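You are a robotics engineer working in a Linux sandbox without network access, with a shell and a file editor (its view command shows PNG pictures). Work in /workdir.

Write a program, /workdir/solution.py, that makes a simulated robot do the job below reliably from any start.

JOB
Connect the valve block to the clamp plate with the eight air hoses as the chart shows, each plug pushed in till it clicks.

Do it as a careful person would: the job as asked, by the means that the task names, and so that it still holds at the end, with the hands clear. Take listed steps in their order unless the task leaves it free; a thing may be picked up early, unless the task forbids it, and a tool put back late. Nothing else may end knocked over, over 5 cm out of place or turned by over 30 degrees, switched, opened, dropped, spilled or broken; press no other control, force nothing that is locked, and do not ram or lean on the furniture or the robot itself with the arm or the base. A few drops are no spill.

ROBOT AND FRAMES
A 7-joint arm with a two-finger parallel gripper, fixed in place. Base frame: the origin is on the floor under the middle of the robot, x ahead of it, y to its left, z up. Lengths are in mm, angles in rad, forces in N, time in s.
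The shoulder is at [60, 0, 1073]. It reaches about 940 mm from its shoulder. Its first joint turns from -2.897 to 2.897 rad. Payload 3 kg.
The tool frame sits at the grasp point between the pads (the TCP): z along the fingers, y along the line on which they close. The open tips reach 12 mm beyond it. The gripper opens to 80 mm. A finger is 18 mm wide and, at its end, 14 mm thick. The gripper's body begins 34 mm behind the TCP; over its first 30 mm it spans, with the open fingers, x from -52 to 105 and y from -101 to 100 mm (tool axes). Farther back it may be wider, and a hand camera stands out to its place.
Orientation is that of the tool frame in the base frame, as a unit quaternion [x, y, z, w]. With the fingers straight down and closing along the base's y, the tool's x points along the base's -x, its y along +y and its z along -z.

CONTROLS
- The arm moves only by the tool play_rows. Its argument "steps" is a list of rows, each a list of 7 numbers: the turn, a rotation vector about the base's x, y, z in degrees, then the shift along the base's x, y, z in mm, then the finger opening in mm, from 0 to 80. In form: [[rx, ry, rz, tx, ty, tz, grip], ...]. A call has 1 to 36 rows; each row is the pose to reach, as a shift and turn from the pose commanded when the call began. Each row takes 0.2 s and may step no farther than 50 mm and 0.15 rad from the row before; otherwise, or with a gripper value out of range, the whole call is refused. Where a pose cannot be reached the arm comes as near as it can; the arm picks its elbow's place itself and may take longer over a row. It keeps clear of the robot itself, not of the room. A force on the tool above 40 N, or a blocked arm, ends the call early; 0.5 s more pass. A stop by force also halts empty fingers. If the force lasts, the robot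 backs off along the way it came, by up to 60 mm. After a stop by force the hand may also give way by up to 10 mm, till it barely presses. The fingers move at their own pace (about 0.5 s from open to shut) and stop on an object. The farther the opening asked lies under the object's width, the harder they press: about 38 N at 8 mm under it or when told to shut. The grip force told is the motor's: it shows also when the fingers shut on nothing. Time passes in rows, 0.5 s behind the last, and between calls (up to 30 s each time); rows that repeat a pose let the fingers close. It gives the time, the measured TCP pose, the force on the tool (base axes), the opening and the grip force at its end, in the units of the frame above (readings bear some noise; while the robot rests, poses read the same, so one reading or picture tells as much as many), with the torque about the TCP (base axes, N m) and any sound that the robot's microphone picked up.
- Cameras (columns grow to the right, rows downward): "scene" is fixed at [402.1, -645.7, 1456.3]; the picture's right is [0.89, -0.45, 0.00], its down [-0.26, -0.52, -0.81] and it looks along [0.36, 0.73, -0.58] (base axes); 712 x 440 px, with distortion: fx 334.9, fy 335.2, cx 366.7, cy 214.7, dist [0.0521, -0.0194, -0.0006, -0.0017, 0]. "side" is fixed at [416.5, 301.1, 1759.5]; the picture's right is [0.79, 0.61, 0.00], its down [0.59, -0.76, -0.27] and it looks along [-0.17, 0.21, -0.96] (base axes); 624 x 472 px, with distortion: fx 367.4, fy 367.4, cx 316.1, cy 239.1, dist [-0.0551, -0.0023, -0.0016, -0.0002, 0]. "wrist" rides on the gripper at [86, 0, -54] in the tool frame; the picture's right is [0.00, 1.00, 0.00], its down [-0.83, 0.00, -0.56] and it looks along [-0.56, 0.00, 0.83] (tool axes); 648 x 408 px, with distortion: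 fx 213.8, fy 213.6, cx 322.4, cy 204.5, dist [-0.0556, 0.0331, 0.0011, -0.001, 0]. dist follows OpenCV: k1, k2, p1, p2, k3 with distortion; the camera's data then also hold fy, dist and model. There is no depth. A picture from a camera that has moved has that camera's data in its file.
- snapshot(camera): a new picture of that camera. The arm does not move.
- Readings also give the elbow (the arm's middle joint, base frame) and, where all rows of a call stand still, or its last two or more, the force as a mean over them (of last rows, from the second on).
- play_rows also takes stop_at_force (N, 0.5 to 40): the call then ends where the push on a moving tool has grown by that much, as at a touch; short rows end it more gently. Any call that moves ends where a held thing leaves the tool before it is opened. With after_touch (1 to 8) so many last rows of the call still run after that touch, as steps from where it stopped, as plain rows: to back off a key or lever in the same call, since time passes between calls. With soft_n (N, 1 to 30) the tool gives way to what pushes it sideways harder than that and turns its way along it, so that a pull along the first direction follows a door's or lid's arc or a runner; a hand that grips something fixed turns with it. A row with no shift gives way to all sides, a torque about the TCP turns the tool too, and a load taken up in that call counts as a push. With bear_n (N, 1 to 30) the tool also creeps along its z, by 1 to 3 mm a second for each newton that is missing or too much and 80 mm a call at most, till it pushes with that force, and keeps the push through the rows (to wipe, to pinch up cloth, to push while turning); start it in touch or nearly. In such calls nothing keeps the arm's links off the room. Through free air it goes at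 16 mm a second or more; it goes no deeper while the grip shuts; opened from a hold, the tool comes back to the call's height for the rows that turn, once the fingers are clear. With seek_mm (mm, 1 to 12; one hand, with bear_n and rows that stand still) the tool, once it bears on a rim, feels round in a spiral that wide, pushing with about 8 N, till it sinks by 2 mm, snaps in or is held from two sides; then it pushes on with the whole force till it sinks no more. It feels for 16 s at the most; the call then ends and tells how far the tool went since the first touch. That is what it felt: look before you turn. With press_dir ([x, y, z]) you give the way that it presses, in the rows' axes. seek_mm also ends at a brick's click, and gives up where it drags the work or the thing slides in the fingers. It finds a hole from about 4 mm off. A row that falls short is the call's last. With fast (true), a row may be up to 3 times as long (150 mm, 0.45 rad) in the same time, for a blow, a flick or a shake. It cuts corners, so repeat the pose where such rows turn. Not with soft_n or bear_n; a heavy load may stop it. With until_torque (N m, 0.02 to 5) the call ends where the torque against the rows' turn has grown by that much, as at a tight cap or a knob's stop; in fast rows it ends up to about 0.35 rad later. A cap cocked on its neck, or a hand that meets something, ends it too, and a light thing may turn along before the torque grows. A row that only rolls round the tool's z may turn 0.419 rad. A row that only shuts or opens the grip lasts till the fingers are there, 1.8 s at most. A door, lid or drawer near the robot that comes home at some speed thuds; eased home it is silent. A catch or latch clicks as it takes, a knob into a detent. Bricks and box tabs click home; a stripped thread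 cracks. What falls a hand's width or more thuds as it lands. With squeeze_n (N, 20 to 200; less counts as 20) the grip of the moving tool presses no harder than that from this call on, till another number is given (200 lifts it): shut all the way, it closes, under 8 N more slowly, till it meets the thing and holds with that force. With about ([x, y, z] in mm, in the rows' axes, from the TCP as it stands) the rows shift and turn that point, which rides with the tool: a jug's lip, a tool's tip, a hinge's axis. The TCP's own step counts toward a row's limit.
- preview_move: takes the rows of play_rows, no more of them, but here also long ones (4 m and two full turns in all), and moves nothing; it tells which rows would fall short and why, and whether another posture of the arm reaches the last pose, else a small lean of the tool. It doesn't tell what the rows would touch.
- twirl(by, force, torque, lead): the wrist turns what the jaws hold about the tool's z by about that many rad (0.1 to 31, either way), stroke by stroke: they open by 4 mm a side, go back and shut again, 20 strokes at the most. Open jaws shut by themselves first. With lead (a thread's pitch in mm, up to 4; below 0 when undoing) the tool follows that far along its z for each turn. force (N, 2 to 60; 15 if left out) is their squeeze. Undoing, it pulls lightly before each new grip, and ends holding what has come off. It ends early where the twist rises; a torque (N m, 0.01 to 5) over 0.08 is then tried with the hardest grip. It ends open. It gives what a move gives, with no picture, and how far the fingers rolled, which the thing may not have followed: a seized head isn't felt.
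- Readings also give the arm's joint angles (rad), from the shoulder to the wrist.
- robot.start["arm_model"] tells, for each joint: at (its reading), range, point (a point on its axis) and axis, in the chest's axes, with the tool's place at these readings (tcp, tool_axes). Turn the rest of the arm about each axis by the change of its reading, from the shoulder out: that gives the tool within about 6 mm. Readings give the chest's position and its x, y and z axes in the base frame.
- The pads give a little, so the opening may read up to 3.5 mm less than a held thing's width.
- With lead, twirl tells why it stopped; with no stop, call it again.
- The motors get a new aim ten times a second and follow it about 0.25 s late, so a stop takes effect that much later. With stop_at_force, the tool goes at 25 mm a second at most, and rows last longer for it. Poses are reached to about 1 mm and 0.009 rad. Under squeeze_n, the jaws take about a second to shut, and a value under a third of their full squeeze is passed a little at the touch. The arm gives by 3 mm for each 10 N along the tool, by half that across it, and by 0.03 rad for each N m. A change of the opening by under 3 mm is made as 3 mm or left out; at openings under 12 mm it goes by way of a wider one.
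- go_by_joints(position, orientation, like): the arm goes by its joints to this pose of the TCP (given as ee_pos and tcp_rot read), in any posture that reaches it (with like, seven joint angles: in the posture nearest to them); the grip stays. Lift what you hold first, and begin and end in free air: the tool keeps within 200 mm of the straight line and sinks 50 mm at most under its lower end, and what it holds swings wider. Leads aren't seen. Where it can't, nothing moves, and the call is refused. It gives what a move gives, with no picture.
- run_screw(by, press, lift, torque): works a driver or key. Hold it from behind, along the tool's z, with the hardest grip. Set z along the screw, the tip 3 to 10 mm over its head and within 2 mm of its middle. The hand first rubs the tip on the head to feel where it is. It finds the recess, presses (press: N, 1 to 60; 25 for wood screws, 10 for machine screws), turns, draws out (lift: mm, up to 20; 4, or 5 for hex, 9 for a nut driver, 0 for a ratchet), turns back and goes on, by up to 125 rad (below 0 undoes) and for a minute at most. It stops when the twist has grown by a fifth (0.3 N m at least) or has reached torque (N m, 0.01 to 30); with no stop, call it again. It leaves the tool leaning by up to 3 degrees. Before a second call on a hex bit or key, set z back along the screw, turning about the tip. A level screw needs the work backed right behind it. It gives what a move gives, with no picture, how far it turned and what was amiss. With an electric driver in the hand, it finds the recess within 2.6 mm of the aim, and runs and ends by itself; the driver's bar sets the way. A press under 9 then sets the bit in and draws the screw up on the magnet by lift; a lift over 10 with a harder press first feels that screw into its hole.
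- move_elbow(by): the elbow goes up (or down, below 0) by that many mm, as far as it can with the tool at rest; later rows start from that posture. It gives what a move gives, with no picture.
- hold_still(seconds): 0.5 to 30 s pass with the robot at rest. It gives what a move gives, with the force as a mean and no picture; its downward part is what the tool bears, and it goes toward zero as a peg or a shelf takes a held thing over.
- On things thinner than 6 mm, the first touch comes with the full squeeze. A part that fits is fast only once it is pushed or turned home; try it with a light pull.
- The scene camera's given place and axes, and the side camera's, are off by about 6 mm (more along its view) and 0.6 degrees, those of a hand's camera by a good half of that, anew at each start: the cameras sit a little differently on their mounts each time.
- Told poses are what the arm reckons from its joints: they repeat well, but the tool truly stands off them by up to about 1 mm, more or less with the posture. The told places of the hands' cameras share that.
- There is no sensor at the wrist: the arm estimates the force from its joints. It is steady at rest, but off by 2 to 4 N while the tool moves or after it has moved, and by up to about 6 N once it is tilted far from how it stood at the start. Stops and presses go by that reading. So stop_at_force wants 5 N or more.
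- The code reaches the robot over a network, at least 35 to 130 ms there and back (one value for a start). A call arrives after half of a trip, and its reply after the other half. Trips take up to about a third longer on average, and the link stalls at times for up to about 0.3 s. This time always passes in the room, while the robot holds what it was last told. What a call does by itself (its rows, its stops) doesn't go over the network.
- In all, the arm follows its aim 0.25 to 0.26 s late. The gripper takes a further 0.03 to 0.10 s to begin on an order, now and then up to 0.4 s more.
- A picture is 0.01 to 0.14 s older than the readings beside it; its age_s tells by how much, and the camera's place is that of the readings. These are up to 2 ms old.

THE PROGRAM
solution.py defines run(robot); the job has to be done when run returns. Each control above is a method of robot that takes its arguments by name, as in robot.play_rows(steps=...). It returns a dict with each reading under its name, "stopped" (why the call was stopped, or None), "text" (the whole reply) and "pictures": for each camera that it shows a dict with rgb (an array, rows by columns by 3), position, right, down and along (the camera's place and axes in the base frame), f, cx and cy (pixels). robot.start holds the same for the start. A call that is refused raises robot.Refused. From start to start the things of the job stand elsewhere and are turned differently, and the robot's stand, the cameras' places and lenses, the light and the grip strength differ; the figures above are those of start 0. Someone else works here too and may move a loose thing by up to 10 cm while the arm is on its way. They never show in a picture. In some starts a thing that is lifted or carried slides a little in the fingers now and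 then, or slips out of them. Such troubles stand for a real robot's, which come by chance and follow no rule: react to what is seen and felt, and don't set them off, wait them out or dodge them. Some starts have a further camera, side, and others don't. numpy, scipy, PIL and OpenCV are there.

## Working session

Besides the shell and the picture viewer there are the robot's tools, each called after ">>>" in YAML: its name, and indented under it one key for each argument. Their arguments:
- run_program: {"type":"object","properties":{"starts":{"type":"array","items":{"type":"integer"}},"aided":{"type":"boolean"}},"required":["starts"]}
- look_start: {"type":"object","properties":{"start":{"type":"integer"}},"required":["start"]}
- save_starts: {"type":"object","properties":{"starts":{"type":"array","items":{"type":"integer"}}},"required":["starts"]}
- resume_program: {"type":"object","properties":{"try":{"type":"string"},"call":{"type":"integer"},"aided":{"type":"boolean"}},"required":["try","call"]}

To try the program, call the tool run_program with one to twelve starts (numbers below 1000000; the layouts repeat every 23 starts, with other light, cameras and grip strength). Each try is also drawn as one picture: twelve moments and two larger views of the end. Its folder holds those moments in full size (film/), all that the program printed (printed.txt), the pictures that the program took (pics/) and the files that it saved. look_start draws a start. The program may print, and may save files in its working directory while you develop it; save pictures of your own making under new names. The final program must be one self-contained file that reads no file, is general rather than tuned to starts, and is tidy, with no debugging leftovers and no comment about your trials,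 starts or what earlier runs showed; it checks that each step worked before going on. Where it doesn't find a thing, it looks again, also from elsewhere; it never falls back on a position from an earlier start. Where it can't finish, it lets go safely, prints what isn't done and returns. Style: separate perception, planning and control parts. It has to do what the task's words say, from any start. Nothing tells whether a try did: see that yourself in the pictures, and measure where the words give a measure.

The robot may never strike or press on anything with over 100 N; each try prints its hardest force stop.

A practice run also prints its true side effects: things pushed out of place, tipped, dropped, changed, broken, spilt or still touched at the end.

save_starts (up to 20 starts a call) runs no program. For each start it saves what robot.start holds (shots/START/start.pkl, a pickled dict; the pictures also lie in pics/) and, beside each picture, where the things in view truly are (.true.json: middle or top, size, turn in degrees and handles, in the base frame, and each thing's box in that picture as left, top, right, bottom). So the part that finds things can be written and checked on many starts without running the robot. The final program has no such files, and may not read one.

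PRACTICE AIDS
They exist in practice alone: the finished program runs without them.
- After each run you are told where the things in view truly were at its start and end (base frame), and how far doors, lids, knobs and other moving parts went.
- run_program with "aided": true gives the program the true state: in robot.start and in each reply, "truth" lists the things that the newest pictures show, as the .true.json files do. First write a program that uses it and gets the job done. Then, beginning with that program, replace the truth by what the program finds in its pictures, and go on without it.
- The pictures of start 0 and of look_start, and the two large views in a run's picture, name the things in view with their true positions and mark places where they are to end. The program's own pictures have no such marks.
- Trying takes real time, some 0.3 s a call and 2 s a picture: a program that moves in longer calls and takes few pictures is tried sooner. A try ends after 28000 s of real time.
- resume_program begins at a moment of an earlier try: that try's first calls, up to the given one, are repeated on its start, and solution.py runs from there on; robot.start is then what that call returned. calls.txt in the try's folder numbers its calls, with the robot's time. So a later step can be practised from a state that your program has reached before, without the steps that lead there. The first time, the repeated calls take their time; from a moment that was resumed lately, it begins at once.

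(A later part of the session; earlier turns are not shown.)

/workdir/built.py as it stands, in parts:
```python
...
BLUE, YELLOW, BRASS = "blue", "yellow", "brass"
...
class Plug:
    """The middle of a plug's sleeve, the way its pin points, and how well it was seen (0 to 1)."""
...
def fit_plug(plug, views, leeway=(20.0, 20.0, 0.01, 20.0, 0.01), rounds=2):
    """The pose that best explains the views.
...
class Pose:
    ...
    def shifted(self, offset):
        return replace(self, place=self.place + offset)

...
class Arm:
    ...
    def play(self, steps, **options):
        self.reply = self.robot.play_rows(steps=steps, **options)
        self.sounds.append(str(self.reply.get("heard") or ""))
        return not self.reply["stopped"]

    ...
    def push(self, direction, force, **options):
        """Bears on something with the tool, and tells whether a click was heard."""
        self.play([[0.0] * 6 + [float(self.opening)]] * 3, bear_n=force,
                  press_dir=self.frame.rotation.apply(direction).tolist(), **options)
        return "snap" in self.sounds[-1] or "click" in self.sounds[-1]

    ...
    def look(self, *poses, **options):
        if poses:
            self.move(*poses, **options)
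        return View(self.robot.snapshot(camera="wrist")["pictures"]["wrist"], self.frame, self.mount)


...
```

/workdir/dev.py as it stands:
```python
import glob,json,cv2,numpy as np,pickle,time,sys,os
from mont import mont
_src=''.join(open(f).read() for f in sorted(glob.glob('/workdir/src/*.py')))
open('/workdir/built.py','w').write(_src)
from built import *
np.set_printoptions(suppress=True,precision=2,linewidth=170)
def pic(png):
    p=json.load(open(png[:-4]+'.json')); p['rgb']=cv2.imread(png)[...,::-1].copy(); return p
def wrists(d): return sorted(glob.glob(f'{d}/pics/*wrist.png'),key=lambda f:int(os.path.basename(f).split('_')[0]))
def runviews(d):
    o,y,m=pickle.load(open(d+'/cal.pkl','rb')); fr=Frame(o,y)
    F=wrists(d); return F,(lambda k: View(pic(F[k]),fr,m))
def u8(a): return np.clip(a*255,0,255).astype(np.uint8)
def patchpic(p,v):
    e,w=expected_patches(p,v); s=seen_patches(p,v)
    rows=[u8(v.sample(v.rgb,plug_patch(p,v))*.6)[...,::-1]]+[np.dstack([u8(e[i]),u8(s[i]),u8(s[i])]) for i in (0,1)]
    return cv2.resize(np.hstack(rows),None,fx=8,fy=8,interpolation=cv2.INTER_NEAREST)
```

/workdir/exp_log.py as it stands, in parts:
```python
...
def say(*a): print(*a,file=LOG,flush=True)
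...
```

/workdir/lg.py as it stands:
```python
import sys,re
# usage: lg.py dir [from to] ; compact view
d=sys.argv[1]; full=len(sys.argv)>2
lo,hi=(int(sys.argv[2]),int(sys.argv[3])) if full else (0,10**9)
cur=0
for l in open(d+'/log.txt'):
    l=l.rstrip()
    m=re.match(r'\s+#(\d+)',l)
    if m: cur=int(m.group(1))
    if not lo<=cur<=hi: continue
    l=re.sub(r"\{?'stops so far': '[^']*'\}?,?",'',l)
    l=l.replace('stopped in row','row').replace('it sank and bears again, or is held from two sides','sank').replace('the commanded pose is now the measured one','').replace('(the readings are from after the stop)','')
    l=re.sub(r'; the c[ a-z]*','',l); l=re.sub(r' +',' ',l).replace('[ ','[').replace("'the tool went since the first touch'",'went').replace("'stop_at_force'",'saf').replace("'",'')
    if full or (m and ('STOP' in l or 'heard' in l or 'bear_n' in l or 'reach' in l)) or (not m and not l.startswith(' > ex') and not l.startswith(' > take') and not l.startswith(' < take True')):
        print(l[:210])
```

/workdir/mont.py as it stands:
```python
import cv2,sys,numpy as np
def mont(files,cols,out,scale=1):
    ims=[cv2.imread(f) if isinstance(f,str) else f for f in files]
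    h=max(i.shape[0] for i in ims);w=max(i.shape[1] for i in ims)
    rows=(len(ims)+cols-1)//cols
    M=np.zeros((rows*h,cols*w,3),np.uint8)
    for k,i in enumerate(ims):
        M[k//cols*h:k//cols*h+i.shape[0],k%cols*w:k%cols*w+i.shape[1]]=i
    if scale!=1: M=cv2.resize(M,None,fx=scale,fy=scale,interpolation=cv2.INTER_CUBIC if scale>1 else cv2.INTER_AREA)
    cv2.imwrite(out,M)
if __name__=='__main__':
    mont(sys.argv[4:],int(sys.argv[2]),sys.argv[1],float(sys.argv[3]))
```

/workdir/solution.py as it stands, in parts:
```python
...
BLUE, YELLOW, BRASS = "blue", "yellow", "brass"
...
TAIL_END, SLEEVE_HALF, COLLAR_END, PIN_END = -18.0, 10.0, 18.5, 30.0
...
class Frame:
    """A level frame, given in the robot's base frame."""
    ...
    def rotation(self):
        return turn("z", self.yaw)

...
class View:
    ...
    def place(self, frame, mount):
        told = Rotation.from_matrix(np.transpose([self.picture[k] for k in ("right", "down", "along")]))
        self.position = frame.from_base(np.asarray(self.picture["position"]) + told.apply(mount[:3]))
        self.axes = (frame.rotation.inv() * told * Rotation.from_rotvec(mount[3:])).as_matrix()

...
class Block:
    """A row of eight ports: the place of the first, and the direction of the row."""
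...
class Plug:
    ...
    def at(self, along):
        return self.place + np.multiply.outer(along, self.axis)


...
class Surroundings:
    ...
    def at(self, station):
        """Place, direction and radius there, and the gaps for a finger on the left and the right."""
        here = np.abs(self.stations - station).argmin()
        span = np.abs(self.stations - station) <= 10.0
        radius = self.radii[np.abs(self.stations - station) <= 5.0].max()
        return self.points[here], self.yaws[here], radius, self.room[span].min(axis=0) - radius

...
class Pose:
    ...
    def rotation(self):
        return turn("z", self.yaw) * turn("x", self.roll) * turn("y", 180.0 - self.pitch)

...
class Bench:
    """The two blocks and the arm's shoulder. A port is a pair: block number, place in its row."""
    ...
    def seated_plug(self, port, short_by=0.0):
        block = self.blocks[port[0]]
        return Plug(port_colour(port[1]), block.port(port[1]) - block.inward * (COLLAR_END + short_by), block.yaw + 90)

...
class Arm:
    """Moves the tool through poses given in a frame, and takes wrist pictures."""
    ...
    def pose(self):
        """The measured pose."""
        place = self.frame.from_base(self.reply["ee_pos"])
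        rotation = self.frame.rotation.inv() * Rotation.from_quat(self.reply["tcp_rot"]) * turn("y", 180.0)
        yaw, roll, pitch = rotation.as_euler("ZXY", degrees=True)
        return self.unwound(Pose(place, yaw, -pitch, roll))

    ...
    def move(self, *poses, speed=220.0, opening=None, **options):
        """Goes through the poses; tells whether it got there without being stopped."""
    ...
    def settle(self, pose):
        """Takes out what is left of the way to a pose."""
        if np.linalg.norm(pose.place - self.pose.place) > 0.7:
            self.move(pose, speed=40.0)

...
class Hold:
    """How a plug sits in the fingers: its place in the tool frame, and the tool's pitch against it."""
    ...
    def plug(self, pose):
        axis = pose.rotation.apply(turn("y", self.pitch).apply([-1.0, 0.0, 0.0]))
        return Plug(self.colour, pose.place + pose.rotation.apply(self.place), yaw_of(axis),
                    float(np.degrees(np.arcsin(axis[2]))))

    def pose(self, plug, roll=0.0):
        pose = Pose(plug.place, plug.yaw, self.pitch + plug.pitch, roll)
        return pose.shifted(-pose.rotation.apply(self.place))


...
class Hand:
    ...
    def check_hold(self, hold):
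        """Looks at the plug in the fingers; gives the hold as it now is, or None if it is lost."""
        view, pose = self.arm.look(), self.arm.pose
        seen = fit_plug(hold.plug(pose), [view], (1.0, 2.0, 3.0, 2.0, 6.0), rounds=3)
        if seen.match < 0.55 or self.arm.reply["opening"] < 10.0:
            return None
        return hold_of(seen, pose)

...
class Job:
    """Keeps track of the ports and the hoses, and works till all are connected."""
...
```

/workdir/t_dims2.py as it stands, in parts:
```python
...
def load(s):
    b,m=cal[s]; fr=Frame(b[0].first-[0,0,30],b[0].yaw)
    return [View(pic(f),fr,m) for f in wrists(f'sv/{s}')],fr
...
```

View /workdir/v/m.png

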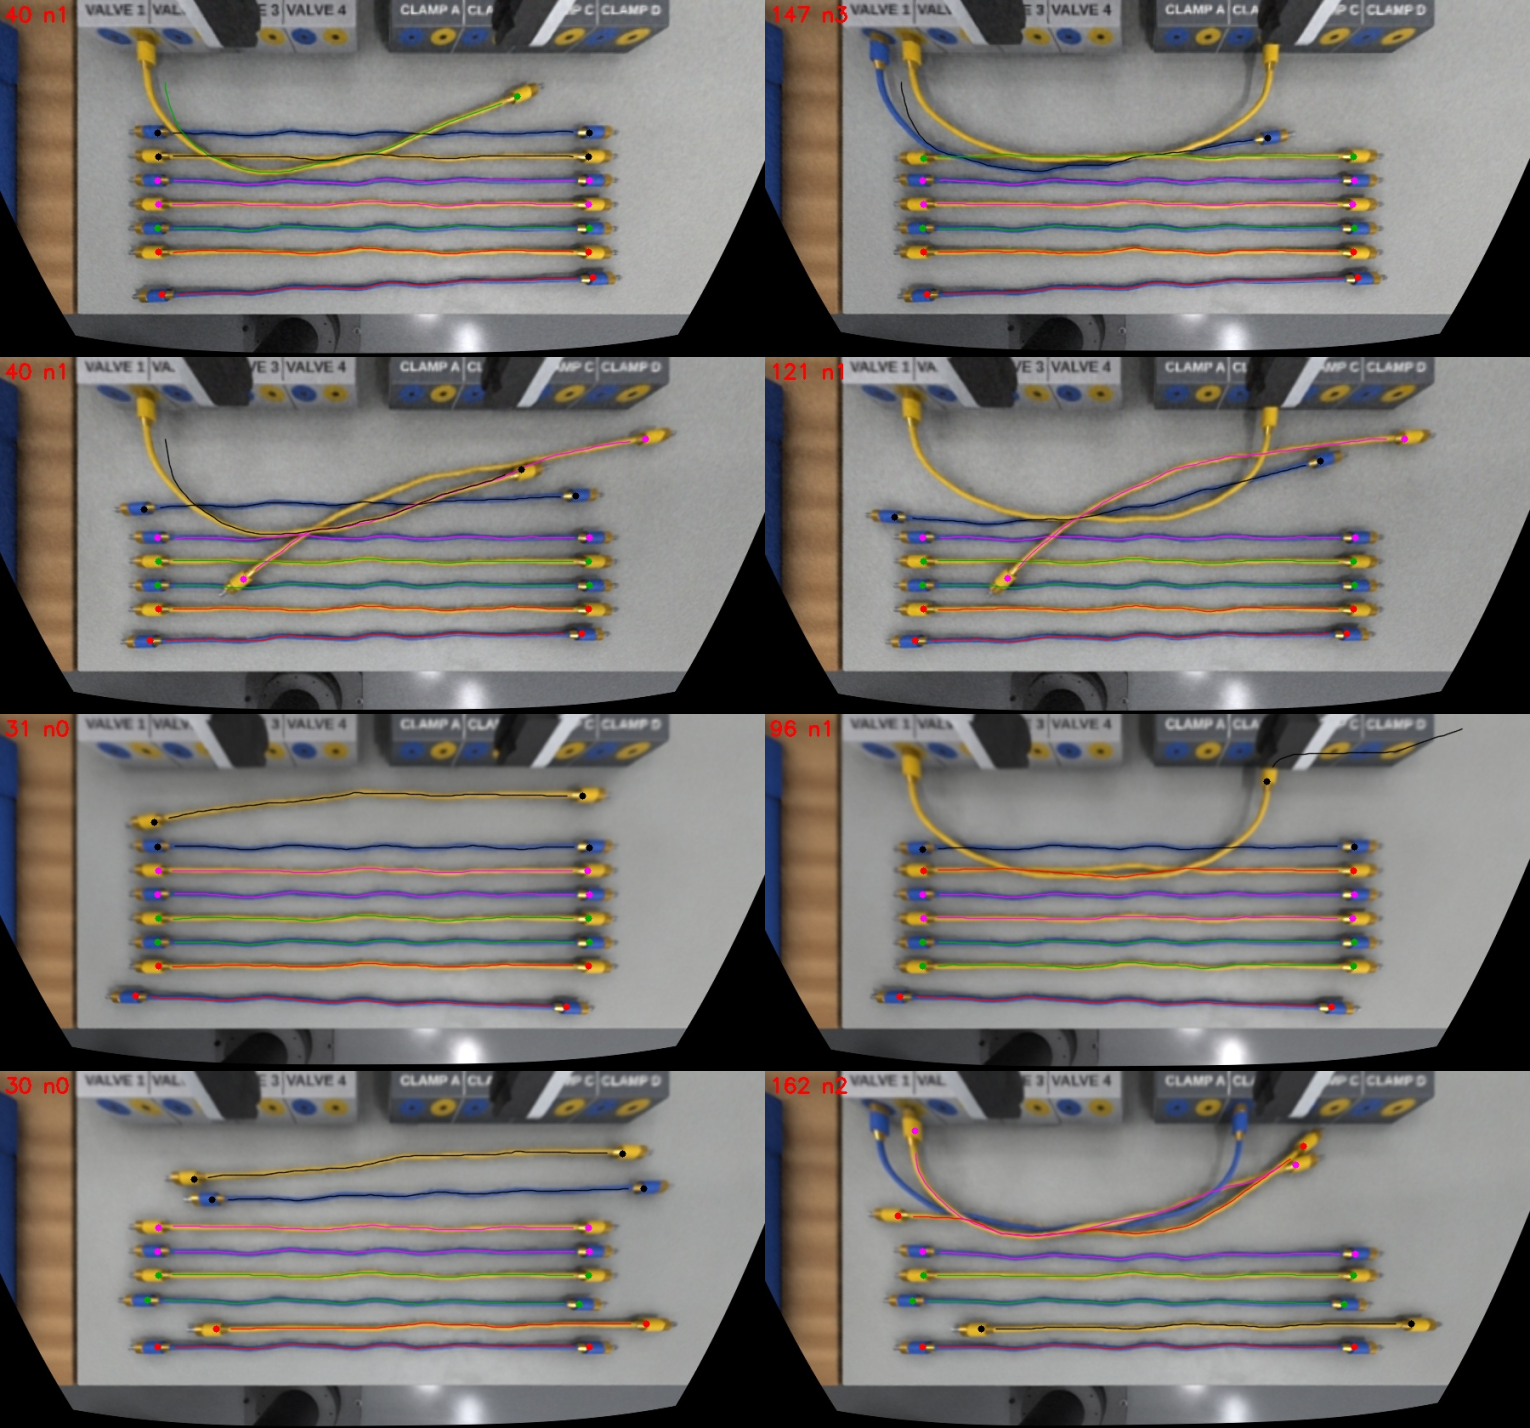

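```bash
cd /workdir && for s in 0 29 43; do echo == $s; python3 lg.py runs/014_start$s | grep 'check_hold\|seek' | cut -c1-150; done; cat exp_common.py | head -50; python3 lg.py runs/014_start0 76 83
```

```text
== 0
 < check_hold Hold [0.2 -0. 6. ] p4.7 [Hold [0.5 -0. 6.1] p0.2]
 < check_hold Hold [0.1 0. 6. ] p0.7 [Hold [0.5 -0. 6.1] p0.2]
 #35 65s n3 ([35. -18.2 36.4] y91.9 p-2.2 r0.3) F [1. -3. 0.] o 13.9 38.0 {bear_n: 28.0, seek_mm: 4.0} STOP row 3: sank{went: [0.7, 9.6, 0.2], heard: 
 < check_hold Hold [0. 0. 7.9] p-3.7 [Hold [0.7 0. 7.1] p0.1]
 < check_hold Hold [0.4 0. 7.6] p-3.6 [Hold [0.7 0. 7.1] p0.1]
 #82 148s n3 ([422.3 -24.9 35.3] y90.1 p-1.8 r0.7) F [0. -3. -0.] o 13.7 37.5 {bear_n: 28.0, seek_mm: 4.0} STOP row 3: sank{went: [0.1, 5.1, -0.7]}
 < check_hold Hold [-0.9 -0. 4.8] p0.1 [Hold [-0.6 0. 5.2] p0.2]
 < check_hold Hold [-1.1 0. 4.4] p0.5 [Hold [-0.6 0. 5.2] p0.2]
 #135 266s n3 ([0.1 -19.4 35. ] y90.1 p-1.1 r-0.2) F [1. -3. -0.] o 13.9 38.0 {bear_n: 28.0, seek_mm: 4.0} STOP row 3: sank{went: [-0.1, 9.2, 0.0], he
== 29
 < check_hold Hold [-0.3 0. 5.6] p2.9 [Hold [0.1 0. 5.9] p-0.0]
 < check_hold Hold [-0.4 -0. 5.2] p1.2 [Hold [0.1 0. 5.9] p-0.0]
 #45 83s n3 ([32.8 -17.2 35.7] y89.9 p-1.7 r0.1) F [-1. -1. -1.] o 14.0 27.9 {bear_n: 28.0, seek_mm: 4.0} STOP row 3: sank{went: [-0.9, 13.4, -0.2], h
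 < check_hold Hold [-7.9 -0. 7.8] p-3.5 [Hold [-7.4 -0. 8.5] p-0.1]
 < check_hold Hold [-7.8 -0. 8.7] p-3.2 [Hold [-7.4 -0. 8.5] p-0.1]
 #66 121s n3 ([421.1 -26.5 34.6] y90.7 p-4.9 r0.2) F [1. -0. -2.] o 13.8 28.5 {bear_n: 28.0, seek_mm: 4.0} STOP row 3: sank{went: [-1.5, 9.3, -3.7]}
== 43
 < check_hold Hold [4.2 0. 6.9] p-2.0 [Hold [4.1 0. 8.1] p-0.2]
 < check_hold Hold [3.7 -0. 7.2] p-2.6 [Hold [4.1 0. 8.1] p-0.2]
 #75 135s n3 ([33.3 -19.5 35.1] y90.3 p-2.4 r-0.2) F [-2. -3. -1.] o 13.8 35.3 {bear_n: 28.0, seek_mm: 4.0} STOP row 3: sank{went: [-0.7, 6.6, -1.6]}
 < check_hold Hold [-0.3 -0. 5.9] p0.4 [Hold [0. -0. 7.] p-0.1]
 < check_hold Hold [-0.1 -0. 6.7] p-0.0 [Hold [0. -0. 7.] p-0.1]
 #101 178s n3 ([387.1 -17.3 37. ] y89.8 p-1.7 r0.2) F [-1. -2. -0.] o 13.5 35.0 {bear_n: 28.0, seek_mm: 4.0} STOP row 3: sank{went: [-1.7, 12.9, -0.1]
 < check_hold Hold [0. 0. 4.9] p-0.2 [Hold [0.1 0. 5.2] p0.1]
 < check_hold Hold [-0.1 -0. 4.3] p0.2 [Hold [0.1 0. 5.2] p0.1]
 #121 213s n3 ([-1. -17.1 34.9] y90.3 p-1.8 r0.3) F [1. -2. -2.] o 13.8 35.0 {bear_n: 28.0, seek_mm: 4.0} STOP row 3: sank{went: [-0.2, 10.1, -0.2], h
 < check_hold Hold [-0.3 -0. 5.8] p-2.4 [Hold [-0.1 -0. 6.1] p-0.3]
 < check_hold Hold [-0.2 -0. 6.2] p-4.9 [Hold [-0.1 -0. 6.1] p-0.3]
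 #141 255s n3 ([420.9 -25.4 32.5] y89.2 p-2.0 r-0.1) F [-1. -1. -2.] o 13.8 35.6 {bear_n: 28.0, seek_mm: 4.0} STOP row 3: sank{went: [-1.4, 4.5, -2.5]
 < check_hold Hold [-0. -0. 5.8] p7.3 [Hold [-0. -0. 5.7] p-0.1]
import time,pickle
np.set_printoptions(suppress=True,precision=1,linewidth=170)
LOG=open('log.txt','w')
def say(*a): print(*a,file=LOG,flush=True)
def fp(p): return f'{p.colour} {p.place} yaw {p.yaw:.1f} pitch {p.pitch:.1f} m {p.match:.2f}'
def st(arm,tag):
    r=arm.reply; p=arm.pose
    say(f"{r['t']:.1f}",tag,p.place,np.array([p.yaw,p.pitch,p.roll]),'F',arm.frame.rotation.inv().apply(r['force']),'o',r['opening'],r['grip_force'],r['stopped'],{k:v for k,v in r.items() if k not in('t','ee_pos','force','torque','opening','grip_force','stopped','text','tcp_rot','joint angles','elbow','chest position','chest axes','truth','pictures',"joints allow a turn about the tool's z of",'mean force')})
GRID=level_grid(np.arange(-130,720,1.),np.arange(-330,-2,1.),7.5)
def setup(robot):
    arm=Arm(robot); blocks=measure_blocks(arm,sight_blocks(arm)); say('frame',arm.frame,arm.mount,blocks,arm.shoulder)
    pickle.dump((arm.frame,arm.mount,blocks),open('cal.pkl','wb')) if 0 else pickle.dump((arm.frame.origin,arm.frame.yaw,arm.mount),open('cal.pkl','wb'))
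    return arm,blocks
def overview(arm):
    v=arm.look(camera_pose((280,-190,310),90,-18),opening=80); return v,[p for p in find_plugs([v],GRID) if p.match>.65]
def closeup(arm,p,side=55):
    a=heading(p.yaw); n=heading(p.yaw+90)
    if n[1]>0: n=-n
    V=[arm.look(camera_pose(p.place+n*side-a*20+[0,0,165],p.yaw,-15),opening=30),arm.look(camera_pose(p.place-a*20+[0,0,165],p.yaw,-15))]
    q=fit_plug(p,V,(20,20,10,20,15)); say('  seen',fp(q)); return q,V
 #76 pic 26
 < check_hold Hold [0. 0. 7.9] p-3.7 [Hold [0.7 0. 7.1] p0.1]
 #77 141s n16 ([420.9 -59.6 95.6] y89.8 p0.2 r-0.2) F [1. -2. -0.] o 13.7 37.7
 #78 pic 27
 < check_hold Hold [0.4 0. 7.6] p-3.6 [Hold [0.7 0. 7.1] p0.1]
 #79 143s n4 ([422.2 -40.2 54.9] y90.3 p-0.2 r0.0) F [2. -1. 0.] o 13.7 38.2
 #80 145s n5 ([421.5 -34.4 36.8] y90.3 p-0.2 r0.0) F [1. -2. 0.] o 13.7 38.3 {saf: 12.0}
 #81 pic 28
 #82 148s n3 ([422.3 -24.9 35.3] y90.1 p-1.8 r0.7) F [0. -3. -0.] o 13.7 37.5 {bear_n: 28.0, seek_mm: 4.0} STOP row 3: sank{went: [0.1, 5.1, -0.7]}
 #83 pic 29
 > press_home [Hold [0.7 0. 7.1] p0.1, [1, 3]]
```

```bash
cd /workdir && cat > mkx.py <<'EOF'
# mkx.py rundir call exp.py : build a resumable experiment (frame, mount and blocks baked in)
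import glob,sys,pickle,re,numpy as np
d,call=sys.argv[1],int(sys.argv[2])
o,y,m=pickle.load(open(d+'/cal.pkl','rb'))
S=sorted(int(re.findall(r'state_(\d+)',f)[0]) for f in glob.glob(d+'/state_*.pkl'))
k=max([s for s in S if s<=call] or S[:1]); st=pickle.load(open(f'{d}/state_{k}.pkl','rb'))
src=''.join(open(f).read() for f in sorted(glob.glob('/workdir/src/*.py')))+'\n\n'+open('exp_log.py').read()
src+=f'''
NC[0]={call}
def resume(robot):
    arm=Arm(robot); arm.frame=Frame(np.array({list(map(float,o))}),{float(y)}); arm.mount=np.array({list(map(float,m))})
    blocks=[Block(np.array(f),y) for f,y in {[(list(map(float,f)),float(y)) for f,y in st['blocks']]}]
    job=Job(arm,Bench(blocks,arm.shoulder),[1,0,3,2]); job.seated=set({sorted(st['seated'])})
    arm.reply=robot.hold_still(seconds=0.5); NC[0]+=1
    arm.opening=0.0 if arm.reply['grip_force']>10 else arm.reply['opening']
    return arm,job
'''
for f in sys.argv[3:]: src+='\n\n'+open(f).read()
open('/workdir/solution.py','w').write(src); compile(src,'s','exec'); print('state',k,sorted(st['seated']))
EOF
cat > e3.py <<'EOF'
def run(robot):
    arm,job=resume(robot); b=job.bench; port=(1,3)
    hold=Hold(YELLOW,np.array([0.4,0,7.6]),-3.6)
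    Arm.play=_play
    for dp,dy,dx,dz in [(0,0,0,0),(3.6,0,0,0),(-3,0,0,0),(0,0,0,1),(0,0,0,-1),(0,0,1,0),(0,0,-1,0),(0,4,0,0),(7,0,0,0)]:
        def P(short):
            s=b.seated_plug(port,short); tip=s.at(PIN_END)+[dx,0,dz]
            q=replace(s,yaw=s.yaw+dy,pitch=dp); q.place=tip-q.axis*PIN_END
            return hold.pose(q)
        arm.move(P(16),speed=20); arm.settle(P(16))
        h=job.hand.check_hold(hold)
        if h is None: break
        hold=replace(hold,place=np.array([h.place[0],0,hold.place[2]]))
        out=[]
        f0=np.array(arm.reply['force'])
        for short in np.arange(13,-10,-1.5):
            ok=arm.move(P(short),speed=20)
            F=arm.frame.rotation.inv().apply(np.array(arm.reply['force'])-f0)
            pl=hold.plug(arm.pose)
            out.append(f"{-pl.place[1]-18.5:.1f}:{-F[1]:.0f}"+(f"({F[0]:.0f},{F[2]:.0f})" if max(abs(F[0]),abs(F[2]))>4 else '')+arm.sounds[-1])
            if arm.sounds[-1] or -F[1]>33 or not ok: break
        say('T',dp,dy,dx,dz,' '.join(out))
        arm.move(P(16),speed=15); say('back',arm.sounds[-1],arm.reply['opening'])
EOF
python3 mkx.py runs/014_start0 81 e3.py
```

```text
state 68 [(0, 1)]
```

>>> resume_program:
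  try: "014_start0"
  call: 81

```text
start 0: the program ran to its end; ended at 224 s after 73 calls; force stops 2, the hardest at 45 N; side effects: yellow3 hose b is still touched; picture: runs/015_start0/film.png
truly, at the start (base frame, mm): blue air hose middle [270.0, 423.0, 744.0]; blue hose plug middle [10.0, 419.0, 747.0], turned -89.0 degrees; blue hose plug middle [530.0, 428.0, 747.0], turned -90.0 degrees; yellow air hose middle [280.0, 456.0, 744.0]; yellow hose plug middle [20.0, 456.0, 747.0], turned -92.0 degrees; yellow hose plug middle [540.0, 456.0, 747.0], turned -92.0 degrees; blue air hose middle [280.0, 484.0, 744.0]; blue hose plug middle [20.0, 484.0, 747.0], turned -95.0 degrees; blue hose plug middle [540.0, 484.0, 747.0], turned -107.0 degrees; yellow air hose middle [280.0, 512.0, 744.0]; yellow hose plug middle [20.0, 512.0, 747.0], turned -92.0 degrees; yellow hose plug middle [540.0, 512.0, 747.0], turned -92.0 degrees; blue air hose middle [280.0, 540.0, 744.0]; blue hose plug middle [20.0, 540.0, 747.0], turned -95.0 degrees; blue hose plug middle [540.0, 540.0, 747.0], turned -104.0 degrees; yellow air hose middle [356.0, 596.0, 747.0]
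truly, at the end (base frame, mm): blue air hose middle [270.0, 423.0, 744.0]; blue hose plug middle [10.0, 419.0, 747.0], turned -89.0 degrees; blue hose plug middle [530.0, 428.0, 747.0], turned -90.0 degrees; yellow air hose middle [280.0, 456.0, 744.0]; yellow hose plug middle [20.0, 456.0, 747.0], turned -92.0 degrees; yellow hose plug middle [540.0, 456.0, 747.0], turned -92.0 degrees; blue air hose middle [280.0, 484.0, 744.0]; blue hose plug middle [20.0, 484.0, 748.0], turned -92.0 degrees; blue hose plug middle [540.0, 484.0, 747.0], turned -117.0 degrees; yellow air hose middle [280.0, 512.0, 744.0]; yellow hose plug middle [20.0, 512.0, 747.0], turned -92.0 degrees; yellow hose plug middle [540.0, 512.0, 747.0], turned -92.0 degrees; blue air hose middle [280.0, 540.0, 744.0]; blue hose plug middle [20.0, 540.0, 747.0], turned -96.0 degrees; blue hose plug middle [540.0, 540.0, 747.0], turned -106.0 degrees; yellow air hose middle [347.0, 607.0, 746.0]
```

```bash
cd /workdir && grep -v pic runs/015_start0/log.txt | cut -c1-260
```

```text
  < check_hold Hold [0.  0.  7.8] p-4.1 [Hold [0.4 0.  7.6] p-3.6]
T 0 0 0 0 13.4:-1 12.2:-2 11.3:2 10.0:3 7.1:3 7.0:3(2,-4) 5.6:10(-0,-5) 4.8:16(0,-4) -0.3:10(2,-5)snap
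back  13.5
  < check_hold Hold [-0.5  0.   8.2] p4.3 [Hold [0.  0.  7.6] p-3.6]
T 3.6 0 0 0 13.1:-1 12.6:1 12.5:9 12.3:19 11.1:29 10.7:5
back  13.7
  < check_hold Hold [-0.8  0.   9.2] p-3.8 [Hold [-0.5  0.   7.6] p-3.6]
T -3 0 0 0 13.3:0 11.2:-1 10.4:0 10.1:6 10.0:14 10.1:29(-4,6) 8.9:0
back  13.9
  < check_hold Hold [-0.5  0.  11.1] p-5.5 [Hold [-0.8  0.   7.6] p-3.6]
T 0 0 0 1 13.3:-1 12.2:-1 9.7:-0 8.5:-1 7.4:-2 5.4:-1 4.3:2 3.4:5 2.3:7 0.2:6 -0.7:11 -1.2:16 -2.1:25 -6.0:25snap
back pop 13.9
  < check_hold Hold [-0.3  0.   9.6] p-8.4 [Hold [-0.5  0.   7.6] p-3.6]
T 0 0 0 -1 12.6:0 11.8:-1 10.0:-0 8.9:-0 6.9:-1 6.1:3 6.1:7 6.2:16 4.5:27 -0.8:25 -1.1:23(5,-1) -3.7:23(5,0) -5.8:24(4,2) -6.8:20(6,2) -7.9:20 -8.0:26
back  13.5
  < check_hold None [Hold [-0.3  0.   7.6] p-3.6]
```

```bash
cd /workdir && cat > e3.py <<'EOF'
def run(robot):
    arm,job=resume(robot); b=job.bench; port=(0,1)
    hold=Hold(YELLOW,np.array([0.1,0,5.9]),0.0)
    Arm.play=_play
    for dp,dy in [(0,0),(0,0),(2,0),(-2,0),(0,3),(4,0),(-4,0),(0,0)]:
        def P(short,off=np.zeros(3)):
            s=b.seated_plug(port,short); tip=s.at(PIN_END)+off
            q=replace(s,yaw=s.yaw+dy,pitch=dp); q.place=tip-q.axis*PIN_END
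            return hold.pose(q)
        arm.move(P(15),speed=20); arm.settle(P(15))
        h=job.hand.check_hold(hold)
        if h is None: break
        hold=replace(hold,place=np.array([h.place[0],0,hold.place[2]]))
        t=arm.reply['t']; f0=np.array(arm.reply['force'])
        arm.push(b.seated_plug(port).axis,9.0,seek_mm=3.0)
        pl=hold.plug(arm.pose); off=pl.at(PIN_END)-b.seated_plug(port).at(PIN_END)
        say('seek',dp,dy,f"{arm.reply['t']-t:.0f}s",off,f'{pl.pitch:.1f} {pl.yaw:.1f}',arm.reply.get('the tool went since the first touch'),arm.reply['stopped'][17:60],arm.sounds[-1])
        out=[]; p0=arm.pose
        for k in np.arange(1,16,.7):
            ok=arm.move(p0.shifted([0,k,0]),speed=20)
            F=arm.frame.rotation.inv().apply(np.array(arm.reply['force'])-f0)
            pl=hold.plug(arm.pose)
            out.append(f"{-pl.place[1]-18.5:.1f}:{-F[1]:.0f}"+(f"({F[0]:.0f},{F[2]:.0f})" if max(abs(F[0]),abs(F[2]))>4 else '')+arm.sounds[-1])
            if arm.sounds[-1] or -F[1]>30 or not ok or pl.place[1]>-19: break
        say('T',' '.join(out),f'{pl.pitch:.1f}')
        arm.move(p0.shifted([0,-10,0]),speed=15); say('back',arm.sounds[-1],arm.reply['opening'])
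EOF
python3 mkx.py runs/014_start29 44 e3.py
```

```text
state 31 []
```

>>> resume_program:
  try: "014_start29"
  call: 44

```text
start 29: the program ran to its end; ended at 204 s after 73 calls; force stops 0; side effects: yellow3 hose a is still touched; picture: runs/016_start29/film.png
truly, at the start (base frame, mm): blue air hose middle [353.0, 364.0, 744.0]; blue hose plug middle [94.0, 371.0, 747.0], turned -92.0 degrees; blue hose plug middle [613.0, 358.0, 747.0], turned -93.0 degrees; yellow air hose middle [380.0, 406.0, 744.0]; yellow hose plug middle [120.0, 406.0, 747.0], turned -92.0 degrees; yellow hose plug middle [640.0, 406.0, 747.0], turned -91.0 degrees; blue air hose middle [380.0, 434.0, 744.0]; blue hose plug middle [120.0, 434.0, 747.0], turned -90.0 degrees; blue hose plug middle [640.0, 434.0, 747.0], turned -91.0 degrees; yellow air hose middle [380.0, 462.0, 744.0]; yellow hose plug middle [120.0, 462.0, 747.0], turned -92.0 degrees; yellow hose plug middle [640.0, 462.0, 747.0], turned -91.0 degrees; blue air hose middle [380.0, 490.0, 744.0]; blue hose plug middle [120.0, 490.0, 747.0], turned -90.0 degrees; blue hose plug middle [640.0, 490.0, 747.0], turned -91.0 degrees; yellow air hose middle [380.0, 518.0, 744.0]
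truly, at the end (base frame, mm): blue air hose middle [353.0, 364.0, 744.0]; blue hose plug middle [94.0, 371.0, 747.0], turned -92.0 degrees; blue hose plug middle [613.0, 358.0, 747.0], turned -93.0 degrees; yellow air hose middle [380.0, 406.0, 744.0]; yellow hose plug middle [120.0, 406.0, 747.0], turned -92.0 degrees; yellow hose plug middle [640.0, 406.0, 747.0], turned -91.0 degrees; blue air hose middle [380.0, 434.0, 744.0]; blue hose plug middle [120.0, 434.0, 747.0], turned -90.0 degrees; blue hose plug middle [640.0, 434.0, 747.0], turned -91.0 degrees; yellow air hose middle [380.0, 462.0, 744.0]; yellow hose plug middle [120.0, 462.0, 747.0], turned -92.0 degrees; yellow hose plug middle [640.0, 462.0, 747.0], turned -91.0 degrees; blue air hose middle [380.0, 486.0, 744.0]; blue hose plug middle [120.0, 490.0, 748.0], turned 110.0 degrees; blue hose plug middle [640.0, 490.0, 748.0], turned -111.0 degrees; yellow air hose middle [380.0, 518.0, 744.0]
```

```bash
cd /workdir && grep -v pic $(ls -d runs/*/ | tail -1)log.txt | cut -c1-260
```

```text
  < check_hold Hold [-0.5 -0.   5.2] p1.9 [Hold [0.1 0.  5.9] p0.0]
seek 0 0 11s [-0.9 -4.3 -0.1] -0.5 90.9 [0.6, 4.5, 0.3]  it sank and bears again, or is held from t 
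T 4.3:5 4.3:11 3.1:17 -0.3:8snap -0.2
back pop 13.9
  < check_hold Hold [-0.8 -0.   5.7] p2.6 [Hold [-0.5  0.   5.9] p0.0]
seek 0 0 11s [-0.4 -3.6 -0.8] -0.7 91.0 [0.4, 3.8, -0.1]  it sank and bears again, or is held from t 
T 3.6:5 3.5:11 2.9:16(-3,6) -1.5:10snap -0.8
back pop 13.9
  < check_hold Hold [-0.9 -0.   5.7] p1.3 [Hold [-0.8  0.   5.9] p0.0]
seek 2 0 10s [-1.  -3.2 -1.9] 1.1 90.2 [-0.1, 4.1, -0.5]  it sank and bears again, or is held from t 
T 3.2:5 3.2:12 3.1:18(-1,6) 2.9:25(-0,10) 2.8:33(0,10) 0.3
back  14.0
  < check_hold Hold [-1.  -0.   5.8] p1.1 [Hold [-0.9  0.   5.9] p0.0]
seek -2 0 4s [-0.7 -3.3 -1.4] -2.5 89.9 [-0.9, 6.6, -0.6]  it sank and bears again, or is held from t 
T 3.3:4 3.1:11 2.5:16 -1.7:11snap -2.2
back pop 14.0
  < check_hold Hold [-0.9 -0.   5.7] p1.9 [Hold [-1.   0.   5.9] p0.0]
seek 0 3 4s [-1.  -4.3 -1.6] -0.4 93.7 [-0.6, 5.7, -0.9]  it sank and bears again, or is held from t 
T 4.3:2 4.2:9 3.5:14(-1,5) 3.2:19(-1,7) 2.8:26(-2,7) -0.9:23 -0.7
back  14.2
  < check_hold Hold [-0.5 -0.   6.3] p-0.9 [Hold [-0.9  0.   5.9] p0.0]
seek 4 0 9s [-1.  -1.1 -1.6] 3.8 90.5 [0.1, 2.8, 0.0]  it sank and bears again, or is held from t 
T 1.1:2 1.1:9 0.9:16(-4,5) 0.4:23(-2,7) 3.8
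back  14.2
  < check_hold Hold [-0.1 -0.   6. ] p0.1 [Hold [-0.5  0.   5.9] p0.0]
seek -4 0 4s [-0.8 -1.9 -2.8] -4.5 90.3 [-1.0, 5.7, -0.8]  it sank and bears again, or is held from t 
T 1.8:5 1.7:9 1.5:17(-0,5) -0.5:17(-2,5) -4.9
back  14.2
  < check_hold Hold [ 0.3 -0.   5.9] p-0.2 [Hold [-0.1  0.   5.9] p0.0]
seek 0 0 5s [-0.9 -0.8 -1.9] -0.4 90.1 [-1.5, 6.6, -0.6]  it sank and bears again, or is held from t 
T 0.8:3 0.6:9 -0.2:13 -0.6
back  14.2
```

```bash
cd /workdir && cat > e3.py <<'EOF'
def run(robot):
    arm,job=resume(robot); b=job.bench; port=(1,3)
    hold=Hold(YELLOW,np.array([-0.1,0,6.1]),0.0)
    inward=b.seated_plug(port).axis
    for trial in range(3):
        front=hold.pose(b.seated_plug(port,15))
        arm.move(front,speed=20); arm.settle(front); arm.look()
        arm.push(inward,9.0,seek_mm=4.0)
        p=arm.pose
        arm.move(replace(front,place=np.r_[p.place[:2],front.place[2]]),speed=5)
        for dx,dz in [(0,0),(0,1),(0,-2),(1,1),(-2,0),(1,2),(0,-4)]:
            d=arm.frame.rotation.apply([dx,0,dz])
            arm.play([[0,0,0,*(d*k),0.0] for k in (.5,1,1)],bear_n=24.0,press_dir=arm.frame.rotation.apply(inward).tolist())
            if arm.sounds[-1]: break
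        arm.look()
        arm.move(arm.pose.shifted([0,-15,0]),speed=15)
EOF
python3 mkx.py runs/014_start43 140 e3.py
```

```text
state 126 [(0, 0), (1, 2)]
```

>>> resume_program:
  try: "014_start43"
  call: 140

```text
start 43: the program ran to its end; ended at 316 s after 42 calls; force stops 0; side effects: yellow2 hose b is still touched; picture: runs/017_start43/film.png
truly, at the start (base frame, mm): blue air hose middle [280.0, 378.0, 744.0]; blue hose plug middle [20.0, 378.0, 747.0], turned -90.0 degrees; blue hose plug middle [540.0, 378.0, 747.0], turned -91.0 degrees; yellow air hose middle [348.0, 402.0, 744.0]; yellow hose plug middle [88.0, 399.0, 747.0], turned -92.0 degrees; yellow hose plug middle [608.0, 405.0, 747.0], turned -91.0 degrees; blue air hose middle [268.0, 430.0, 744.0]; blue hose plug middle [8.0, 433.0, 747.0], turned -91.0 degrees; blue hose plug middle [528.0, 428.0, 747.0], turned -92.0 degrees; yellow air hose middle [280.0, 462.0, 744.0]; yellow hose plug middle [20.0, 462.0, 747.0], turned -92.0 degrees; yellow hose plug middle [540.0, 462.0, 747.0], turned -91.0 degrees; blue air hose middle [280.0, 490.0, 744.0]; blue hose plug middle [20.0, 490.0, 747.0], turned -90.0 degrees; blue hose plug middle [540.0, 490.0, 747.0], turned -91.0 degrees; yellow air hose middle [280.0, 518.0, 744.0]
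truly, at the end (base frame, mm): blue air hose middle [280.0, 378.0, 744.0]; blue hose plug middle [20.0, 378.0, 747.0], turned -90.0 degrees; blue hose plug middle [540.0, 378.0, 747.0], turned -91.0 degrees; yellow air hose middle [348.0, 402.0, 744.0]; yellow hose plug middle [88.0, 399.0, 747.0], turned -92.0 degrees; yellow hose plug middle [608.0, 405.0, 747.0], turned -91.0 degrees; blue air hose middle [268.0, 430.0, 744.0]; blue hose plug middle [8.0, 433.0, 747.0], turned -91.0 degrees; blue hose plug middle [528.0, 428.0, 747.0], turned -92.0 degrees; yellow air hose middle [280.0, 462.0, 744.0]; yellow hose plug middle [20.0, 462.0, 747.0], turned -92.0 degrees; yellow hose plug middle [540.0, 462.0, 747.0], turned -91.0 degrees; blue air hose middle [280.0, 486.0, 744.0]; blue hose plug middle [20.0, 490.0, 748.0], turned 147.0 degrees; blue hose plug middle [540.0, 487.0, 748.0], turned -111.0 degrees; yellow air hose middle [248.0, 523.0, 746.0]
```

```bash
cd /workdir; python3 lg.py $(ls -d runs/*/ | tail -1) 0 999 | grep -v pic
```

```text
 #142 245s n2 ([421.8 -33.7 36.6] y90.2 p-0.2 r0.2) F [-1. -2. 1.] o 13.8 35.1
 #144 255s n3 ([421.9 -26.3 31.8] y90.7 p-0.4 r0.1) F [-0. -1. -0.] o 13.8 35.1 {bear_n: 9.0, seek_mm: 4.0} STOP row 3: sank{went: [-0.5, 3.6, -3.2]}
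 #145 257s n6 ([421.6 -27.5 32.2] y90.2 p-0.7 r-0.1) F [-2. -4. -8.] o 13.8 35.0
 #146 258s n3 ([421.5 -26. 32.3] y90.2 p-1.0 r0.2) F [-7. -25. -3.] o 13.8 34.6 {bear_n: 24.0}
 #147 259s n3 ([421.5 -25.9 32.4] y90.2 p-1.1 r0.2) F [-6. -22. -5.] o 13.8 35.3 {bear_n: 24.0}
 #148 260s n3 ([421.5 -25.9 32.3] y90.2 p-0.9 r0.2) F [-6. -23. -2.] o 13.8 34.7 {bear_n: 24.0}
 #149 262s n3 ([421.6 -25.8 32.3] y90.3 p-1.0 r0.2) F [-9. -25. -3.] o 13.8 35.0 {bear_n: 24.0}
 #150 263s n3 ([421.5 -25.8 32.3] y90.2 p-1.1 r0.1) F [-5. -23. -4.] o 13.8 35.6 {bear_n: 24.0}
 #151 264s n3 ([421.5 -25.8 32.4] y90.2 p-1.2 r0.2) F [-7. -24. -7.] o 13.8 35.1 {bear_n: 24.0}
 #152 265s n3 ([421.5 -25.7 32.2] y90.2 p-0.9 r0.1) F [-7. -24. -0.] o 13.8 35.2 {bear_n: 24.0}
 #154 267s n6 ([421.9 -33. 34. ] y90.1 p-0.1 r-0.1) F [1. 1. -2.] o 13.8 35.3
 #155 268s n2 ([421.4 -33.7 36. ] y90.1 p-0.1 r-0.1) F [-0. -1. -1.] o 13.8 35.3
 #156 269s n2 ([422.9 -33.3 35.9] y90.2 p0.2 r0.3) F [-1. -2. -0.] o 13.8 34.9
 #158 280s n3 ([421.5 -26.2 31.2] y90.4 p-0.2 r0.3) F [1. -3. -0.] o 13.8 34.9 {bear_n: 9.0, seek_mm: 4.0} STOP row 3: sank{went: [-1.3, 3.8, -4.2]}
 #159 282s n6 ([421.3 -26.9 32.2] y90.0 p-0.5 r0.2) F [-1. -5. -8.] o 13.8 34.6
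 #160 283s n3 ([421.3 -25.5 32.6] y90.0 p-0.8 r0.3) F [-6. -24. -1.] o 13.8 35.1 {bear_n: 24.0}
 #161 284s n3 ([421.3 -25.5 32.6] y90.0 p-0.9 r0.4) F [-6. -24. -3.] o 13.8 34.7 {bear_n: 24.0}
 #162 286s n3 ([421.4 -25.4 32.4] y90.2 p-0.8 r0.3) F [-7. -25. 1.] o 13.8 34.7 {bear_n: 24.0}
 #163 287s n3 ([421.4 -25.3 32.5] y90.2 p-0.8 r0.3) F [-8. -24. -1.] o 13.8 35.5 {bear_n: 24.0}
 #164 288s n3 ([421.4 -25.3 32.5] y90.2 p-0.8 r0.3) F [-5. -21. -2.] o 13.8 34.7 {bear_n: 24.0}
 #165 289s n3 ([421.4 -25.3 32.6] y90.2 p-1.1 r0.4) F [-7. -26. -4.] o 13.8 35.3 {bear_n: 24.0}
 #166 290s n3 ([421.4 -25.3 32.4] y90.1 p-0.7 r0.4) F [-7. -27. 3.] o 13.8 35.0 {bear_n: 24.0}
 #168 293s n7 ([422.1 -32.6 34.6] y89.9 p-0.0 r0.2) F [-2. -1. -1.] o 13.8 35.1
 #169 294s n2 ([421.3 -33.5 35.2] y89.9 p-0.0 r0.2) F [-0. -1. -2.] o 13.8 35.4
 #170 295s n2 ([423.1 -33.9 36.1] y90.2 p-0.1 r-0.1) F [0. -1. -2.] o 13.8 34.6
 #172 304s n3 ([421.6 -25.5 32.7] y90.7 p-0.5 r-0.2) F [-1. -2. 0.] o 13.8 34.6 {bear_n: 9.0, seek_mm: 4.0} STOP row 3: sank{went: [-1.3, 4.1, -2.5]}
 #173 306s n5 ([421.4 -25.6 32.6] y90.2 p-0.3 r0.0) F [-1. -4. -7.] o 13.8 35.5
 #174 307s n3 ([421.5 -25.5 32.8] y90.3 p-0.6 r0.2) F [-6. -25. -1.] o 13.8 34.7 {bear_n: 24.0}
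 #175 308s n3 ([421.5 -25.4 32.8] y90.3 p-0.7 r0.2) F [-7. -24. -3.] o 13.8 35.0 {bear_n: 24.0}
 #176 309s n3 ([421.5 -25.4 32.7] y90.3 p-0.5 r0.2) F [-6. -22. -0.] o 13.8 35.0 {bear_n: 24.0}
 #177 310s n3 ([421.6 -25.4 32.8] y90.4 p-0.6 r0.3) F [-8. -24. -1.] o 13.8 34.7 {bear_n: 24.0}
 #178 312s n3 ([421.5 -25.4 32.8] y90.3 p-0.6 r0.2) F [-4. -23. -2.] o 13.8 35.3 {bear_n: 24.0}
 #179 313s n3 ([421.5 -25.3 32.9] y90.3 p-0.8 r0.2) F [-5. -24. -4.] o 13.8 34.9 {bear_n: 24.0}
 #180 314s n3 ([421.5 -25.3 32.7] y90.3 p-0.5 r0.2) F [-6. -23. 1.] o 13.8 34.9 {bear_n: 24.0}
 #182 316s n6 ([421.9 -32.4 34.3] y90.1 p0.2 r-0.0) F [0. -1. -1.] o 13.8 34.9
```

```bash
cd /workdir && cat > t_bias.py <<'EOF'
from dev import *
import re
ims=[]
for s in (16,43):
    d=f'runs/014_start{s}'; F,V=runviews(d); L=open(d+'/log.txt').read().splitlines()
    for i,l in enumerate(L):
        m=re.match(r'\s+< examine \[<(\w) \[(.*?)\] y(\S+) p(\S+)',l)
        if not m: continue
        ks=[int(x) for x in re.findall(r'pic (\d+)','\n'.join(L[i-5:i]))][-2:]
        p=Plug(BLUE if m[1]=='b' else YELLOW,np.array(m[2].split(),float),float(m[3]))
        if p.place[2]>10: continue
        p.place[2]=7.5; vs=[V(k) for k in ks]
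        a=fit_plug(p,vs[:1]); b=fit_plug(a,vs,(10,10,8,10,6),3); c=fit_plug(a,vs[1:],(10,10,.01,10,20),3); e=fit_plug(a,vs[:1],(10,10,.01,10,20),3)
        print(s,ks,m[1],'both',b.place[2].round(1),round(b.pitch,1),'behind',round(c.pitch,1),((c.place-a.place)@a.axis).round(1),'above',round(e.pitch,1))
        if len(ims)<8 and ks[0] in (11,39,18,14): ims+=[patchpic(a,v) for v in vs]
mont(ims,1,'v/a.png',.9)
EOF
python3 t_bias.py
```

```text
16 [11, 12] y both 7.2 -5.0 behind -6.2 0.5 above -15.9
16 [18, 19] y both 7.8 -5.6 behind -6.6 1.0 above -10.7
16 [32, 33] y both 8.6 -5.8 behind -6.2 1.3 above -14.1
16 [39, 40] b both 7.2 -2.4 behind -2.6 -0.3 above -8.1
16 [46, 47] b both 8.1 -3.2 behind -2.9 0.3 above -8.6
16 [49, 50] b both 7.8 -3.1 behind -3.1 0.2 above -10.2
16 [52, 53] b both 8.0 -2.7 behind -2.5 0.4 above -7.7
43 [11, 12] y both 6.7 -4.1 behind -6.2 0.3 above -14.6
43 [14, 15] y both 7.1 -4.8 behind -5.8 0.5 above -18.0
43 [17, 18] y both 7.4 -5.0 behind -6.8 0.9 above -16.3
43 [20, 21] y both 7.0 -5.2 behind -6.7 0.5 above -16.8
43 [28, 29] b both 8.6 -3.2 behind -2.5 0.7 above -9.7
43 [35, 36] b both 7.6 -3.1 behind -2.9 0.1 above -7.6
43 [42, 43] y both 8.3 -6.5 behind -7.8 1.2 above -13.6
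43 [50, 51] y both 8.0 -2.3 behind -2.8 0.7 above -1.9
43 [53, 54] y both 7.1 -4.3 behind -5.5 0.6 above -15.0
```

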